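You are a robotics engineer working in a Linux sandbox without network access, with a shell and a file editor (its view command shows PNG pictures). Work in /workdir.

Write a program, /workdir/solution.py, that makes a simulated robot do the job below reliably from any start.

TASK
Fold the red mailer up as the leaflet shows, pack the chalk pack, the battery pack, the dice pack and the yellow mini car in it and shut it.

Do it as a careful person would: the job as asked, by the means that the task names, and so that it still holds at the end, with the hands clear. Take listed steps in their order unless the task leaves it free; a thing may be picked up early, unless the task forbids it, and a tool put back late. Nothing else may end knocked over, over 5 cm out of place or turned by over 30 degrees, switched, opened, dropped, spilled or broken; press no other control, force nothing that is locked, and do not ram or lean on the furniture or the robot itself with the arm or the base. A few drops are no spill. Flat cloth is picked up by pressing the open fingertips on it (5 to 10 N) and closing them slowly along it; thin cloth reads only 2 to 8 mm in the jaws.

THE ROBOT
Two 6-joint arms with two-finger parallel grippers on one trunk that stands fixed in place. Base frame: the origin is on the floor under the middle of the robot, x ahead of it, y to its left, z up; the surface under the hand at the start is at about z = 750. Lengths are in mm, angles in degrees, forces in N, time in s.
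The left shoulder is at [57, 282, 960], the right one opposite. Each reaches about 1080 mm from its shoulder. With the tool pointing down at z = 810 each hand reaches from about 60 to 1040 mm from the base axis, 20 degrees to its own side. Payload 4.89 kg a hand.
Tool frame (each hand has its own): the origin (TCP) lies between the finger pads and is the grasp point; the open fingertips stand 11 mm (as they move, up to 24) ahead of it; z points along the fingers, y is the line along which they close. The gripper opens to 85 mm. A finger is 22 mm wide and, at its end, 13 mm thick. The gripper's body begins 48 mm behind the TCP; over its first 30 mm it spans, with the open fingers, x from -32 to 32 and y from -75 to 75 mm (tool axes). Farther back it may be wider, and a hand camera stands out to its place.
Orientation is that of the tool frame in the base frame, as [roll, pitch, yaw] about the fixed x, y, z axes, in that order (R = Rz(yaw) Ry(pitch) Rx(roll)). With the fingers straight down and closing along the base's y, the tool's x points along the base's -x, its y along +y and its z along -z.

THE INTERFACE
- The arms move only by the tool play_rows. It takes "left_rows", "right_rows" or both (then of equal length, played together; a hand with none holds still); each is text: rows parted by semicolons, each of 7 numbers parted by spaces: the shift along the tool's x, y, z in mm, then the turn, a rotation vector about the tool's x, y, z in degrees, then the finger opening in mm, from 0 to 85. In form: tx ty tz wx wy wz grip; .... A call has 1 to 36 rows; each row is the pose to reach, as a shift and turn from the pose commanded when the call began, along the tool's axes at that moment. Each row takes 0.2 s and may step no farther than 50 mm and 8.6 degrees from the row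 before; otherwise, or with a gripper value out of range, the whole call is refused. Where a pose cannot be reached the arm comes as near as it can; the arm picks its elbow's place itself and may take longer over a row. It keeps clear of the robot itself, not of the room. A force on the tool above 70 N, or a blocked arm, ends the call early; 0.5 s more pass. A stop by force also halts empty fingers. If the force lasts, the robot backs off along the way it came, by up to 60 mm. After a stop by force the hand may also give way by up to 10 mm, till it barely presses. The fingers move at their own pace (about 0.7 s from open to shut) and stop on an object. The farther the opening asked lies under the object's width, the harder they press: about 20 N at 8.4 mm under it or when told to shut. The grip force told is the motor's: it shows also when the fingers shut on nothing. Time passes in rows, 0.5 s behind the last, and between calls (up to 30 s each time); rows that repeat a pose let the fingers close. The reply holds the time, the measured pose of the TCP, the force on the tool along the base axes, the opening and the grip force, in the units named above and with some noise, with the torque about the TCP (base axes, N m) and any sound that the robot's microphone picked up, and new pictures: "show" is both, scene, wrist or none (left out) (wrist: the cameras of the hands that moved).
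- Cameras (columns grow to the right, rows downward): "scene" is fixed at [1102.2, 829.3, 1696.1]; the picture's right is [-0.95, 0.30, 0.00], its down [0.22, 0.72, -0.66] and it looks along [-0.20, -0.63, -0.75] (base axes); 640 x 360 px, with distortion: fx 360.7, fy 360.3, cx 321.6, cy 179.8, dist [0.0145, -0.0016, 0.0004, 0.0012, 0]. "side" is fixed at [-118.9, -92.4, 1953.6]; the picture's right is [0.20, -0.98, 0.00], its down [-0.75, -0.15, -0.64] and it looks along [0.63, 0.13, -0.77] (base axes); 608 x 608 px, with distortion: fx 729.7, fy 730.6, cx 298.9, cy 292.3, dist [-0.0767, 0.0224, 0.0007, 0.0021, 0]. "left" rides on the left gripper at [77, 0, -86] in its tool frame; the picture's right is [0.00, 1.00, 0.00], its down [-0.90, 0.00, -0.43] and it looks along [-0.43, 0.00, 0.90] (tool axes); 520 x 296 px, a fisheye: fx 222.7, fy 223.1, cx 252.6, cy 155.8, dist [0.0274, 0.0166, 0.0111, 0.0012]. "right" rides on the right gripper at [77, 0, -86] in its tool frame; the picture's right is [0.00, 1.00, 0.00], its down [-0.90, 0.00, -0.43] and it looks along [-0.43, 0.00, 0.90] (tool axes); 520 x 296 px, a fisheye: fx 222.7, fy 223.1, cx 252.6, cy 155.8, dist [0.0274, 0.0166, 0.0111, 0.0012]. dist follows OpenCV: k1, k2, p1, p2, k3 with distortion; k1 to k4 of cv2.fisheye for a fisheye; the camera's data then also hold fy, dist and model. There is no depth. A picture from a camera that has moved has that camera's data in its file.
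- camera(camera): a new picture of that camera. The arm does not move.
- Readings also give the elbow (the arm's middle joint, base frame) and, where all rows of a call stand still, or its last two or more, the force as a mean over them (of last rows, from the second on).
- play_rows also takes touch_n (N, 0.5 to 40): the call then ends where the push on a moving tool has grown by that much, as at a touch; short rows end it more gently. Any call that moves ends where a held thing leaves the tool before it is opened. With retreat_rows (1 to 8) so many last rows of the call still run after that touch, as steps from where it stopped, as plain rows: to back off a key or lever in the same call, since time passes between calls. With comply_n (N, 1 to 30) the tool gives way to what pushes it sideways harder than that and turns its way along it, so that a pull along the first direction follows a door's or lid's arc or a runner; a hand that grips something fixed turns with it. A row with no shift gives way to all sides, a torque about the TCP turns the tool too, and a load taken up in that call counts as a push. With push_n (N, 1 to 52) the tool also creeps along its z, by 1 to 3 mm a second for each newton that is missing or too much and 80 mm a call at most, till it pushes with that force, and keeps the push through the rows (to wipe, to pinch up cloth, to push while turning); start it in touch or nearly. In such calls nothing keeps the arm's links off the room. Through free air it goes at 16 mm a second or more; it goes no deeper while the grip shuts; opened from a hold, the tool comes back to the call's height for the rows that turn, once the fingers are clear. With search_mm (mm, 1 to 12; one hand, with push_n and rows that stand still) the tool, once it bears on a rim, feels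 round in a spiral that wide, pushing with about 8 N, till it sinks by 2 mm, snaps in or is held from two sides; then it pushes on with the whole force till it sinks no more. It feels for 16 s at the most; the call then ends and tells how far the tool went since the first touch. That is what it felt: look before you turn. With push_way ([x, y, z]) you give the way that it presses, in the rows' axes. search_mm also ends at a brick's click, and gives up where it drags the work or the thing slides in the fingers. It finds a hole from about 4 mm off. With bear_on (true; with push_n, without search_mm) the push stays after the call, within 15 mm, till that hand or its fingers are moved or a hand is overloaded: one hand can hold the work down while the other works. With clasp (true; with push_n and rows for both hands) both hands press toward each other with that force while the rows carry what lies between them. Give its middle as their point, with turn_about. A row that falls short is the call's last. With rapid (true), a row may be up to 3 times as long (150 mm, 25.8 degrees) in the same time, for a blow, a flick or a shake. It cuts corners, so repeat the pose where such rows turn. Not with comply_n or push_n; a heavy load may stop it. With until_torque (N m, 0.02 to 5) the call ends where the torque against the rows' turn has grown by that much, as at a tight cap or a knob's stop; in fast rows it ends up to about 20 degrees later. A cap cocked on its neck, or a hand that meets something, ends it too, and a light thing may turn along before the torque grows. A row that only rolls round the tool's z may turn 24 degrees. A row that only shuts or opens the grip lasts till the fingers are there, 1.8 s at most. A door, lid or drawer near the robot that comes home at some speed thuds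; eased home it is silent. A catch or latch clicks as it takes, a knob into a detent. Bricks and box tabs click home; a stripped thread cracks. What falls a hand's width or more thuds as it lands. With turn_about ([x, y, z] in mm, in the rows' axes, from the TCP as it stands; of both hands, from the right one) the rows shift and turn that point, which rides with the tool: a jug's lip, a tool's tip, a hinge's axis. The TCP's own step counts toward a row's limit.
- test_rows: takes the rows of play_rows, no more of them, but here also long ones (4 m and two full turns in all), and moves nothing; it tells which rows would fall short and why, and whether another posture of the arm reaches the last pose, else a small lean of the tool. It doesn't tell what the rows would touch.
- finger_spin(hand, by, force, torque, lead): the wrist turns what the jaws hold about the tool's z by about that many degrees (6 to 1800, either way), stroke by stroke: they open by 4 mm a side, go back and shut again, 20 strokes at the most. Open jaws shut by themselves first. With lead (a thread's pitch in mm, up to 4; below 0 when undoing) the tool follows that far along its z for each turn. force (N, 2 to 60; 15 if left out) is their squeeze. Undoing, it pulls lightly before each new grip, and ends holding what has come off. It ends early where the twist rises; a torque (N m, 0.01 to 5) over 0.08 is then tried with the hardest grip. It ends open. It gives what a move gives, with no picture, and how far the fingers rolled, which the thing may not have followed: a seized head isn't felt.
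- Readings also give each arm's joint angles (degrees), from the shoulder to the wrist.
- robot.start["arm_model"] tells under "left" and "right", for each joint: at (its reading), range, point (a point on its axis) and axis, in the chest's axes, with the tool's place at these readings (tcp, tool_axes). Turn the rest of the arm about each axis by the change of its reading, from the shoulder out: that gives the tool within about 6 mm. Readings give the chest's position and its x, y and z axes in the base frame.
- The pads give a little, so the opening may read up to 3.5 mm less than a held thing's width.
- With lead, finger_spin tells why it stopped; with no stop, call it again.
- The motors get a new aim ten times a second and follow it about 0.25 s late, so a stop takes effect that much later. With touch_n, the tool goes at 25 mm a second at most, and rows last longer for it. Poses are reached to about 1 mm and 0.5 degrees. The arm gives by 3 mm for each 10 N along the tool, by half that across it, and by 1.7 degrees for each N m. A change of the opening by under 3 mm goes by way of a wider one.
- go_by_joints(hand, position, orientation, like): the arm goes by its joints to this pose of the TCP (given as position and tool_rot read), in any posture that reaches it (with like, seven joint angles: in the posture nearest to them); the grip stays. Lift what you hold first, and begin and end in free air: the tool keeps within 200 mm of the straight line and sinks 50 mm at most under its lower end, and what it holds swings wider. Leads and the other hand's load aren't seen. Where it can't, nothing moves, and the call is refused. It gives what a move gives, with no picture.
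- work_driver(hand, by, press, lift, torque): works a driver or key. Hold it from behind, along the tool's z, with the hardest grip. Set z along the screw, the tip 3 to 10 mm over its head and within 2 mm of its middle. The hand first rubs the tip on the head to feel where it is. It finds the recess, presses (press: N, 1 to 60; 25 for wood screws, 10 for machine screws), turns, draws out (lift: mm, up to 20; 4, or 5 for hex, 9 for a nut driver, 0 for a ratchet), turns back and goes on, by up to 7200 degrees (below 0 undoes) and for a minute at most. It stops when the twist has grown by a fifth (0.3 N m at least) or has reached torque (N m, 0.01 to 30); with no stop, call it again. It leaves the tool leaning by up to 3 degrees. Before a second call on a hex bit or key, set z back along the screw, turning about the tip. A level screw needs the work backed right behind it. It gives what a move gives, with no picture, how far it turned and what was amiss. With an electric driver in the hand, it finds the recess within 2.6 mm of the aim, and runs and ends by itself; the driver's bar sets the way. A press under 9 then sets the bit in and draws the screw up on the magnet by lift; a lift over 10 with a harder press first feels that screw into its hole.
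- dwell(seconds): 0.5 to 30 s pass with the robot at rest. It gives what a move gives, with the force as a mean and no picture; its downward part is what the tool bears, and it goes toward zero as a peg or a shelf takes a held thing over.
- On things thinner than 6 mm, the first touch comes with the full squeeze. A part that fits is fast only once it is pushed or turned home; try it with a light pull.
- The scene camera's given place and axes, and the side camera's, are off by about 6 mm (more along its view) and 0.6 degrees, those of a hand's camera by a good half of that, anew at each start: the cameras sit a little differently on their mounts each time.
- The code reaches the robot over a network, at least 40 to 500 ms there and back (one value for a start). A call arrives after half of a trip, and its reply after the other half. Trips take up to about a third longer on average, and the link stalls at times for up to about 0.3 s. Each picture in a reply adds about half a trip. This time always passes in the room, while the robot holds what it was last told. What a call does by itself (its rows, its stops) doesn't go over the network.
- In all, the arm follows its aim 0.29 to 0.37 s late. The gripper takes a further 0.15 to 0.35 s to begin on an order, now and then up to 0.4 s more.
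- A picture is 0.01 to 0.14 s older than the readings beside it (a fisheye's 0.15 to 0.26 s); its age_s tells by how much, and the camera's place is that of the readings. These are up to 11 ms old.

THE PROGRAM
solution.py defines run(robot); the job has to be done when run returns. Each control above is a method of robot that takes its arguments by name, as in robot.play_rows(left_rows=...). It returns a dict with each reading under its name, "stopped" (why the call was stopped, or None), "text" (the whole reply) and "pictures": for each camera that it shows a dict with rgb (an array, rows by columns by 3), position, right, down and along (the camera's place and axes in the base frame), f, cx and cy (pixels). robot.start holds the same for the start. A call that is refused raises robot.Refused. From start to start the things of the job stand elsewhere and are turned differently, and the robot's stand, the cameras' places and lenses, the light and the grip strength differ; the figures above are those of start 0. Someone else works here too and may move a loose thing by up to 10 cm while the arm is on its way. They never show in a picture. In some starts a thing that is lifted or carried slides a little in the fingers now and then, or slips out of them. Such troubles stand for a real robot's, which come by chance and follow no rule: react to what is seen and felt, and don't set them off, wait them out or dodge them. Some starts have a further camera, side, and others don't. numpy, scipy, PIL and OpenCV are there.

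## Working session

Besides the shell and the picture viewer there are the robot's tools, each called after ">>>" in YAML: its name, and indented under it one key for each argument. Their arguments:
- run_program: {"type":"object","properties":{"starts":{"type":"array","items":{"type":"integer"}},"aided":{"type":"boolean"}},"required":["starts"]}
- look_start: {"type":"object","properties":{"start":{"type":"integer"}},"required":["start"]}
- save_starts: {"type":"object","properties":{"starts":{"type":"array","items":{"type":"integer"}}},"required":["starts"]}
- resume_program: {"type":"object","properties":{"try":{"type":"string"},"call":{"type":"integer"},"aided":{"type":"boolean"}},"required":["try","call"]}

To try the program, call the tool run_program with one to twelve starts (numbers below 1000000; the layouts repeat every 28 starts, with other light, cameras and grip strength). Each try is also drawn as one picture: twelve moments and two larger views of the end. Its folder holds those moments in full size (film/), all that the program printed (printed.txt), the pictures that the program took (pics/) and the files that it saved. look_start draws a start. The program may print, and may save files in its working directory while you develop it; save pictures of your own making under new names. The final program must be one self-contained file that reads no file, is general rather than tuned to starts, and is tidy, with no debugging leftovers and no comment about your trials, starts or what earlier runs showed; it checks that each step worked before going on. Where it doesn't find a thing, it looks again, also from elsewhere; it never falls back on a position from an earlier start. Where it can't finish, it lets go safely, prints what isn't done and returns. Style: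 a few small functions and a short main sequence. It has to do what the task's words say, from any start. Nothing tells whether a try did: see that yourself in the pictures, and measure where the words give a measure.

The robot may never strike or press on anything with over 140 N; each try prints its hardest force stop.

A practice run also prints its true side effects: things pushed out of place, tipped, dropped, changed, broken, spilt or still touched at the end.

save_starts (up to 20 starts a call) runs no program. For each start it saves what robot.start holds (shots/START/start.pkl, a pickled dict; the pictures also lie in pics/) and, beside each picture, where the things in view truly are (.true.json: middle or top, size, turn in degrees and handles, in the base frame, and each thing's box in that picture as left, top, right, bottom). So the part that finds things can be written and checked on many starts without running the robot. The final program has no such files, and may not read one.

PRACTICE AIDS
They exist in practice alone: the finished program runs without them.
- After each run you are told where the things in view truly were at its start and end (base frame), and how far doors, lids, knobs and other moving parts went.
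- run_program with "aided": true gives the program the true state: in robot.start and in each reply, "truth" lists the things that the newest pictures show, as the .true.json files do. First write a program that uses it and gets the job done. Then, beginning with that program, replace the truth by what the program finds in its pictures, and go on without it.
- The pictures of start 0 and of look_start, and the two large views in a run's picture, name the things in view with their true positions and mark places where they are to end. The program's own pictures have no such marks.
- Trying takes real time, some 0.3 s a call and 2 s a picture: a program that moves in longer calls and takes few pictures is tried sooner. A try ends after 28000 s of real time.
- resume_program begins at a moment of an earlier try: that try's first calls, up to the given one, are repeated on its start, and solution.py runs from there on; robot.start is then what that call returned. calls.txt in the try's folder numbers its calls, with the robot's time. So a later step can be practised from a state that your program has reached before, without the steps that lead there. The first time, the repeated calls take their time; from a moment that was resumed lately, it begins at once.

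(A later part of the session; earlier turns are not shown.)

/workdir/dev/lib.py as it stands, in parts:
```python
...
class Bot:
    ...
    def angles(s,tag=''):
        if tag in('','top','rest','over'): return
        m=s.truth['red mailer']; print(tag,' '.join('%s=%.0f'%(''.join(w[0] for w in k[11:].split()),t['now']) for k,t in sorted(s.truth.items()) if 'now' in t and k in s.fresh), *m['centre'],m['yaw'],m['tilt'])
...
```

View /workdir/pics/s.png

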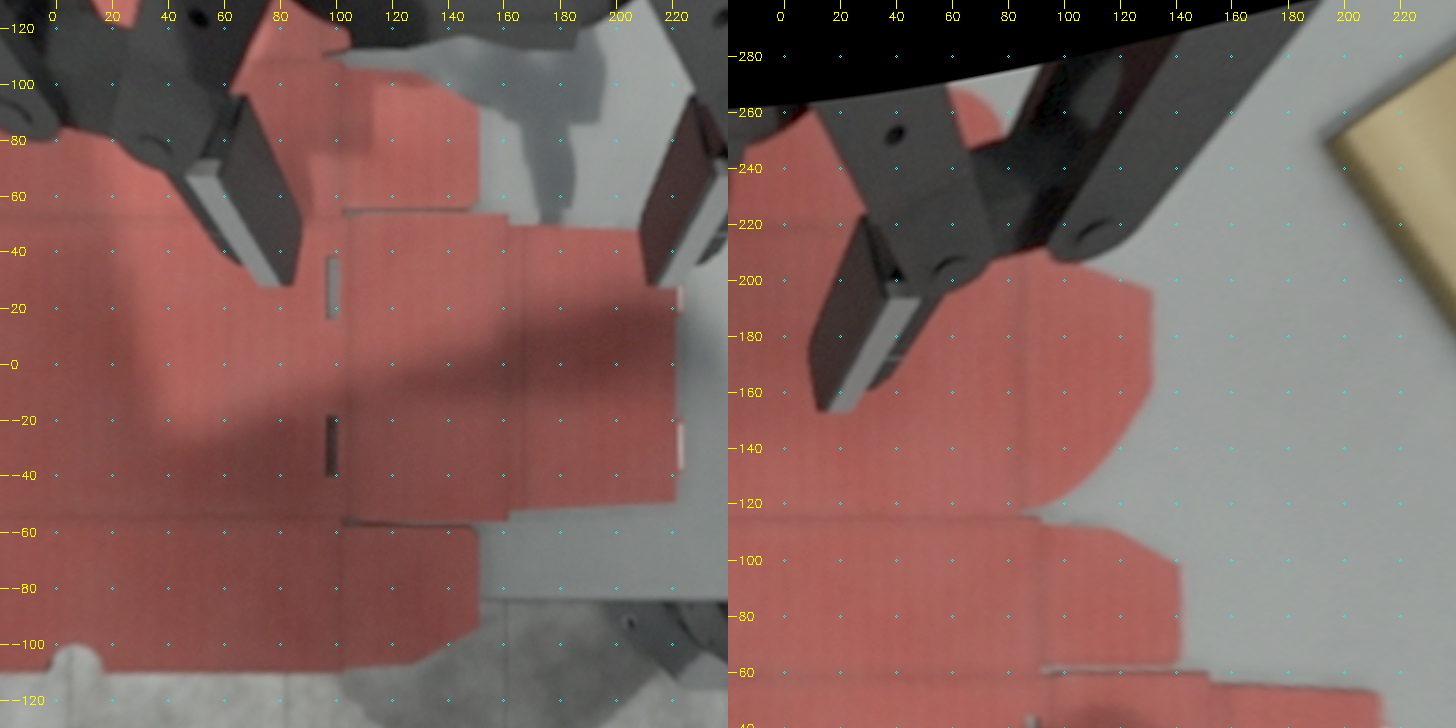

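```bash
cd /workdir/src
cat > 10_geometry.py <<'E'
"""Fold the red mailer, pack the four goods in it and shut it.

One hand pins the mailer to the table while the other works on a crease.  Before each step the mailer is
measured in the pictures and the step is rehearsed against a model of the arms and the room; where it
would not fit, the mailer is first slid to a better place.  Units are mm, degrees, N and s.
"""
import itertools
import re
from collections import namedtuple

import cv2
import numpy as np
from scipy import ndimage
from scipy.optimize import least_squares
from scipy.spatial import cKDTree
from scipy.spatial.transform import Rotation

X, Y, Z = np.eye(3)
TABLE = 750.0
HANDS = ("left", "right")
BOTH = (1, -1)


class Trouble(Exception):
    """A step did not go as it should."""


# ---------------------------------------------------------------- geometry

def sin(degrees):
    return np.sin(np.radians(degrees))


def cos(degrees):
    return np.cos(np.radians(degrees))


def atan(y, x):
    return np.degrees(np.arctan2(y, x))


def wrap(degrees):
    return (degrees + 180) % 360 - 180


def vec(*parts):
    return np.array(parts, float)


def norm(v):
    return np.linalg.norm(v, axis=-1)


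def unit(v):
    return v / norm(v)[..., None]


def dot(a, b):
    return (a * b).sum(-1)


def heading(degrees):
    return np.stack([cos(degrees), sin(degrees), 0 * degrees], -1)


def turn(axis, degrees):
    return Rotation.from_rotvec(np.multiply.outer(degrees, axis), degrees=True).as_matrix()


def axes(z, x):
    """Axes with this z and with x as near as may be to the given one."""
    z = unit(z)
    x = unit(x - z * (x @ z))
    return np.c_[x, np.cross(z, x), z]


class Pose:
    """A place and axes; for a tool also the finger opening."""

    def __init__(self, p, R, grip=0.0):
        self.p, self.R, self.grip = np.asarray(p, float), R, grip

    def __matmul__(self, other):
        return Pose(self.p + self.R @ other.p, self.R @ other.R, other.grip)

    def inverse(self):
        return Pose(-self.R.T @ self.p, self.R.T)

    def apply(self, points):
        return self.p + points @ self.R.T

    def shifted(self, by):
        return Pose(self.p + by, self.R, self.grip)

    def backed(self, distance):
        return self.shifted(-distance * self.R[:, 2])

    def opened(self, grip):
        return Pose(self.p, self.R, grip)


WORLD = Pose((0, 0, 0), np.eye(3))


def on_table(x, y, yaw):
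    return Pose((x, y, TABLE), turn(Z, yaw))


def between(poses, step=45, swing=8):
    """The poses after the first, with as many put between them as these limits ask for."""
    rows = []
    for a, b in zip(poses, poses[1:]):
        spin = Rotation.from_matrix(a.R.T @ b.R).as_rotvec(degrees=True)
        count = int(max(norm(b.p - a.p) / step, norm(spin) / swing)) + 1
        parts = np.arange(1, count + 1) / count
        rows += [Pose(a.p + t * (b.p - a.p), a.R @ R, a.grip + t * (b.grip - a.grip))
                 for t, R in zip(parts, turn(spin, parts))]
    return rows


def finger_length(grip):
    """How far the fingertips stand ahead of the TCP."""
    return np.sqrt(57 ** 2 - (grip / 2 - 6) ** 2) - 32.7


def leaning(toward, degrees, camera):
    """Tool axes with the fingers down, the wrist tipped toward one side and the camera on another."""
    return axes(-Z * cos(degrees) - toward * sin(degrees), camera)


def tips(point, R, grip=0.0):
    """The tool pose that has the middle between the fingertips at the point."""
    return Pose(point - R[:, 2] * finger_length(grip), R, grip)


def outer_tip(point, out, lean, camera, grip=85.0):
    """The tool pose, leaning outward, that has the end of the outer finger's pad at the point."""
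    across = out * cos(lean) - Z * sin(lean)
    return tips(point - across * grip / 2, leaning(out, lean, camera), grip)

E
cat > 20_mailer.py <<'E'

# ---------------------------------------------------------------- the mailer
# Its frame lies on the table under the middle of the base, x to the right and y toward the lid.

CARD = 2.7
HALF_DEPTH, WALL, LID, WING_ROOT = 56.6, 58.5, 109.4, 91.8
SIDE = {1: "right", -1: "left"}
Panel = namedtuple("Panel", "parent hinge out outline")


def cut_blank():
    """The panels of the flat blank, each with the crease on which it hangs."""
    def mirrored(half):
        return half + [(-x, y) for x, y in reversed(half)]

    def strip(x0, y0, x1, y1):
        return [(x0, -y0), (x1, -y1), (x1, y1), (x0, y0)]

    panels = {
        "base": Panel(None, None, None, mirrored([(103.2, -56.6), (103.2, 56.6)])),
        "front wall": Panel("base", -56.6 * Y, -Y, mirrored([(100, -56.6), (100, -115), (10, -115), (7, -107)])),
        "back wall": Panel("base", 56.6 * Y, Y, mirrored([(100, 56.6), (100, 115.1)])),
        "lid": Panel("back wall", 115.1 * Y, Y, mirrored([(91.8, 115.1), (91.8, 224.5)])),
        "tuck flap": Panel("lid", 224.5 * Y, Y, mirrored([(87, 224.5), (84, 256), (78, 270), (64, 276)])),
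    }
    ear = [(100, 58.5), (150, 60), (150, 98), (125, 112), (100, 113.5)]
    wing = [(91.8, 117), (105, 122), (121, 137), (137, 164), (137, 199), (91.8, 217)]
    for s, side in SIDE.items():
        for name, parent, x, outline in (
                ("front ear", "front wall", 100, [(x, -y) for x, y in ear]),
                ("back ear", "back wall", 100, ear),
                ("lid wing", "lid", WING_ROOT, wing),
                ("outer wall", "base", 103.2, strip(103.2, 56.6, 162.3, 56.6)),
                ("wall top", f"{side} outer wall", 162.3, strip(162.3, 52.5, 169.1, 52.5)),
                ("inner wall", f"{side} wall top", 169.1, strip(169.1, 52.5, 225, 50))):
            panels[f"{side} {name}"] = Panel(parent, s * x * X, s * X, [(s * x, y) for x, y in outline])
    return panels


def along_outline(outline, spacing):
    corners = np.array(outline + outline[:1], float)
    return np.vstack([np.linspace(a, b, int(norm(b - a) / spacing) + 1, endpoint=False)
                      for a, b in zip(corners, corners[1:])])


def over_face(outline, spacing):
    rim = along_outline(outline, spacing)
    return np.vstack([rim, (rim[::2] + rim.mean(0)) / 2, rim.mean(0)])


def at_height(points, z):
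    return np.c_[points, np.full(len(points), z)]


PANELS = cut_blank()
FACES = {name: at_height(over_face(panel.outline, 25), CARD / 2) for name, panel in PANELS.items()}


def folded(angles):
    """The pose of each panel in the mailer's frame, for these angles of the creases."""
    poses = {"base": WORLD}
    for name, panel in list(PANELS.items())[1:]:
        R = turn(np.cross(panel.out, Z), angles.get(name, 0.0))
        hinge = panel.hinge + Z * CARD / 2
        poses[name] = poses[panel.parent] @ Pose(hinge - R @ hinge, R)
    return poses


class Mailer:
    """Where the mailer lies (x, y, yaw) and how far each of its creases is folded."""

    def __init__(self, place=(0, 0, 0), angles=()):
        self.place = vec(*place)
        self.angles = {**dict.fromkeys(list(PANELS)[1:], 0.0), **dict(angles)}

    @property
    def frame(self):
        return on_table(*self.place)

    def bent(self, angles):
        return Mailer(self.place, {**self.angles, **angles})

    def points(self):
        """Points all over the card, in the mailer's frame."""
        return np.vstack([pose.apply(FACES[name]) for name, pose in folded(self.angles).items()])

    @property
    def lid_lean(self):
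        """How far the lid leans back from upright."""
        return 90 - self.angles["back wall"] - self.angles["lid"]

    def lid_axes(self, lean):
        """The middle of the lid's hinge, the way up the lid and the way out of its inner face, at this lean."""
        wall = self.angles["back wall"]
        hinge = vec(0, HALF_DEPTH + WALL * cos(wall), CARD / 2 + WALL * sin(wall))
        return hinge, vec(0, sin(lean), cos(lean)), vec(0, -cos(lean), sin(lean))

E
cat > 30_arms.py <<'E'

# ---------------------------------------------------------------- the arms and the room as solids

UPPER_ARM, FOREARM, WRIST_LINK, WRIST_OFFSET, WRIST_TO_TCP = 425.0, 392.2, 100.0, 134.0, 242.0
SHOULDER = {"left": vec(60, 420, 960), "right": vec(60, -420, 960)}
ARM_RADII = vec(62, 62, 62, 62, 50, 50, 50, 58, 46, 46, 48, 44, 42)
TOOL_RADII = vec(11, 11, 16, 16, 34, 34, 42, 24)
RADII = np.r_[ARM_RADII, TOOL_RADII]
ARM, TOOL = slice(0, len(ARM_RADII)), slice(len(ARM_RADII), None)
Posture = namedtuple("Posture", "balls slack")


def tool_balls(grip):
    """Centres of balls that fill the gripper and its camera, in the tool's frame."""
    finger, tip = grip / 2 + 5, finger_length(grip)
    return np.array([(0, finger, tip - 11), (0, -finger, tip - 11), (0, finger + 8, tip - 42),
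                     (0, -finger - 8, tip - 42), (0, 38, -72), (0, -38, -72), (0, 0, -120), (77, 0, -90)])


def posture(name, poses, places=None):
    """An arm along a path, which is given in the base frame or else in the mailer's at each of the places.

    Gives the centres of balls that fill the arm and how far it stays from its limits, by place and pose.
    """
    origin, spin = np.zeros((1, 3)), np.eye(3)[None]
    if places is not None:
        origin, spin = at_height(places[:, :2], TABLE), turn(Z, places[:, 2])
    p = origin[:, None] + np.array([pose.p for pose in poses]) @ spin.transpose(0, 2, 1)
    R = spin[:, None] @ np.array([pose.R for pose in poses])
    hand, shoulder, z = (1 if name == "right" else -1), SHOULDER[name], R[..., 2]
    wrist = p - WRIST_TO_TCP * z
    reach = wrist - shoulder
    radius = np.maximum(norm(reach[..., :2]), WRIST_OFFSET)
    out = heading(atan(reach[..., 1], reach[..., 0]) - hand * np.degrees(np.arcsin(WRIST_OFFSET / radius)))
    inward = hand * np.cross(Z, out)
    pitch = atan(dot(z, out), -z[..., 2])[..., None]
    link = out * cos(pitch) + Z * sin(pitch)
    knuckle = wrist - WRIST_LINK * link
    far, high = dot(knuckle - shoulder, out), knuckle[..., 2] - shoulder[2]
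    span = np.hypot(far, high)
    bend = np.degrees(np.arccos(np.clip((span ** 2 - UPPER_ARM ** 2 - FOREARM ** 2) / (2 * UPPER_ARM * FOREARM), -1, 1)))
    lift = atan(far, high) - atan(FOREARM * sin(bend), UPPER_ARM + FOREARM * cos(bend))
    elbow = shoulder + UPPER_ARM * (out * sin(lift)[..., None] + Z * cos(lift)[..., None])
    cuff = knuckle - 127 * inward
    roll = atan(-dot(R[..., 0], np.cross(z, link)), -dot(R[..., 0], link))
    slack = np.min([UPPER_ARM + FOREARM - span, radius - WRIST_OFFSET - 50, 4 * (160 - bend), 4 * (lift + 90),
                    4 * (lift + bend + pitch[..., 0] + 60), 4 * (174 - abs(roll)), 400 * (.93 - abs(dot(z, inward))),
                    cuff[..., 2] - TABLE - 73], 0)
    slack[:, 1:][abs(np.diff(roll)) > 180] = -100
    arm = [shoulder + 138 * inward + t * (elbow - shoulder) for t in (0, .5, 1)]
    arm += [elbow + t * (cuff - elbow) for t in (0, .3, .55, .8, 1)]
    arm += [knuckle - 20 * link, knuckle + 30 * link, wrist - 20 * z, wrist + 30 * z, wrist + 80 * z]
    tool = p[..., None, :] + np.array([tool_balls(pose.grip) for pose in poses]) @ R.swapaxes(-1, -2)
    return Posture(np.concatenate([np.stack(arm, -2), tool], -2).astype(np.float32), slack)


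def gap_between(balls, others):
    """The least gap between two arms, by place; the tools' gap to each other is left to the steps."""
    gaps = norm(balls[..., None, :] - others[..., None, :, :]) - RADII[:, None] - RADII
    gaps[..., TOOL, TOOL] += 30
    return gaps.min((-1, -2, -3))


class Solid:
    """A convex solid, bounded by planes, each given as a point and an outward normal."""

    def __init__(self, *planes):
        self.normals = np.array([normal for _, normal in planes], np.float32)
        self.offsets = np.array([point @ normal for point, normal in planes], np.float32)

    def distance(self, points):
        return (points @ self.normals.T - self.offsets).max(-1)


def block(frame, size):
    """A block that stands on the frame's origin."""
    sides = [(frame.apply(s * axis * half), frame.R @ (s * axis))
             for axis, half in ((X, size[0] / 2), (Y, size[1] / 2)) for s in BOTH]
    return Solid(*sides, (frame.apply(Z * size[2]), Z))


class Room:
    """What the arms and the mailer have to keep clear of, and the table edge that the mailer must not pass."""

    def __init__(self, table, wall, leaflet, board):
        self.table, self.wall, self.leaflet, self.board = table, wall, leaflet, board

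    def gap(self, points, radii=0.0):
        stand = block(on_table(0, 0, 0), (380, 1160, 60))
        board = block(on_table(*self.board), (150, 300, 32))
        return np.min([solid.distance(points) for solid in (self.wall, self.leaflet, stand, board)], 0) - radii

    def margin(self, arm):
        """How far an arm stays from its limits and from the room, by place."""
        return np.minimum(arm.slack, self.gap(arm.balls, RADII).min(-1)).min(-1)

    def mailer_margin(self, mailer, places):
        """How far the mailer stays from other things and its base from the table's edge, by place."""
        def placed(points):
            return at_height(places[:, :2], TABLE)[:, None] + points @ turn(Z, places[:, 2]).transpose(0, 2, 1)
        support = -self.table.distance(placed(FACES["base"])).max(-1)
        return np.minimum(self.gap(placed(mailer.points())).min(-1), support)

E
cat > 40_robot.py <<'E'

# ---------------------------------------------------------------- moving the hands

class Rig:
    """The robot, its latest readings and what is known of the room and the mailer."""

    def __init__(self, robot):
        self.robot, self.readings, self.heard = robot, dict(robot.start), ""
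        self.room, self.mailer = None, Mailer()
        self.hands = {name: Hand(self, name) for name in HANDS}

    def call(self, control, **arguments):
        reply = getattr(self.robot, control)(**arguments)
        self.readings.update(reply)
        self.heard += " ".join(re.findall(r"heard:.*", reply["text"]))
        return reply

    def other(self, name):
        return self.hands[HANDS[name == HANDS[0]]]


class Hand:
    """One hand.  Poses and directions are in the mailer's frame unless another is named."""

    def __init__(self, rig, name):
        self.rig, self.name = rig, name
        self.aim = self.measured().opened(min(self.opening, 85))

    def reading(self, what):
        return np.array(self.rig.readings[f"{self.name}_{what}"], float)

    @property
    def opening(self):
        return float(self.reading("opening"))

    @property
    def here(self):
        return self.rig.mailer.frame.inverse() @ self.aim

    def measured(self):
        return Pose(self.reading("position"), Rotation.from_euler("xyz", self.reading("tool_rot"), True).as_matrix())

    def felt(self, direction):
        """The force on the tool along a direction."""
        return self.reading("wrist_force") @ self.rig.mailer.frame.R @ direction

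    def take_stock(self):
        """Work out the commanded pose anew from the measured one and from how the arm gives under load."""
        pose = self.measured()
        load = pose.R.T @ self.reading("wrist_force")
        give = load * (.17, .17, .3) if norm(load) > 2.5 else np.zeros(3)
        self.aim = pose.shifted(-pose.R @ give).opened(self.aim.grip)

    def row_text(self, pose):
        step = self.aim.inverse() @ pose
        numbers = (*step.p, *Rotation.from_matrix(step.R).as_rotvec(degrees=True), np.clip(pose.grip, 0, 85))
        return " ".join(f"{number:.2f}" for number in numbers)

    def play(self, rows, **options):
        """Play rows in the base frame, in as many calls as it takes.  Tells whether a touch ended them."""
        while rows:
            near = itertools.takewhile(lambda row: np.trace(self.aim.R.T @ row.R) > -.7, rows[:36])
            count = max(1, len(list(near)))
            text = "; ".join(map(self.row_text, rows[:count]))
            stopped = self.rig.call("play_rows", **{f"{self.name}_rows": text}, **options)["stopped"]
            self.aim = rows[count - 1]
            if stopped or "push_n" in options:
                self.take_stock()
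            if stopped and "held thing left" in stopped:
                done = int(re.search(r"row (\d+)", stopped).group(1))
                rows = between([self.aim, rows[done - 1]]) + rows[done:]
            elif stopped and "touch_n" in options:
                return True
            elif stopped:
                raise Trouble(f"the {self.name} arm was stopped: {stopped}")
            else:
                rows = rows[count:]
        return False

    def move(self, *poses, step=45, hold=0, frame=None, **options):
        frame = frame or self.rig.mailer.frame
        rows = between([self.aim] + [frame @ pose for pose in poses], step)
        return self.play(rows + rows[-1:] * hold, **options)

    def arrive(self, *poses, frame=None):
        """Move through free air and make sure of where the hand has come to."""
        self.move(*poses, frame=frame)
        if norm(self.measured().p - self.aim.p) > 8:
            self.take_stock()
            raise Trouble(f"the {self.name} hand fell short")
        self.take_stock()

    def travel(self, pose, frame=None):
        """Go to a pose in free air by a way that is clear of everything."""
        goal = (frame or self.rig.mailer.frame) @ pose
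        self.arrive(*clear_way(self.rig, self.name, goal), frame=WORLD)

    def grip(self, opening, hold=2):
        self.move(self.here.opened(opening), hold=hold)

    def press(self, force, rows=6, keep=False):
        """Press straight down; with keep, go on pressing while the other hand works."""
        way = [float(part) for part in self.aim.R.T @ -Z]
        self.play([self.aim] * rows, push_n=force, push_way=way, **({"bear_on": True} if keep else {}))

    def ease_off(self, height=8):
        self.move(self.measured().shifted(Z * height).opened(self.aim.grip), frame=WORLD)

    def wait(self, seconds):
        self.rig.call("dwell", seconds=seconds)

    def look(self):
        find_mailer(self.rig)

    def require(self, condition, complaint):
        if not condition:
            raise Trouble(complaint)


class Rehearsal:
    """Stands in for a hand: notes the poses that a step asks for and has everything go well."""

    opening = 0.0

    def __init__(self):
        self.poses = []

    @property
    def here(self):
        return self.poses[-1]

    def move(self, *poses, **options):
        self.poses += poses
        return True

    arrive = travel = move

    def felt(self, direction):
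        return 20.0

    def nothing(self, *arguments, **options):
        pass

    grip = press = ease_off = wait = look = require = nothing

E
```

```text
(no output)
```

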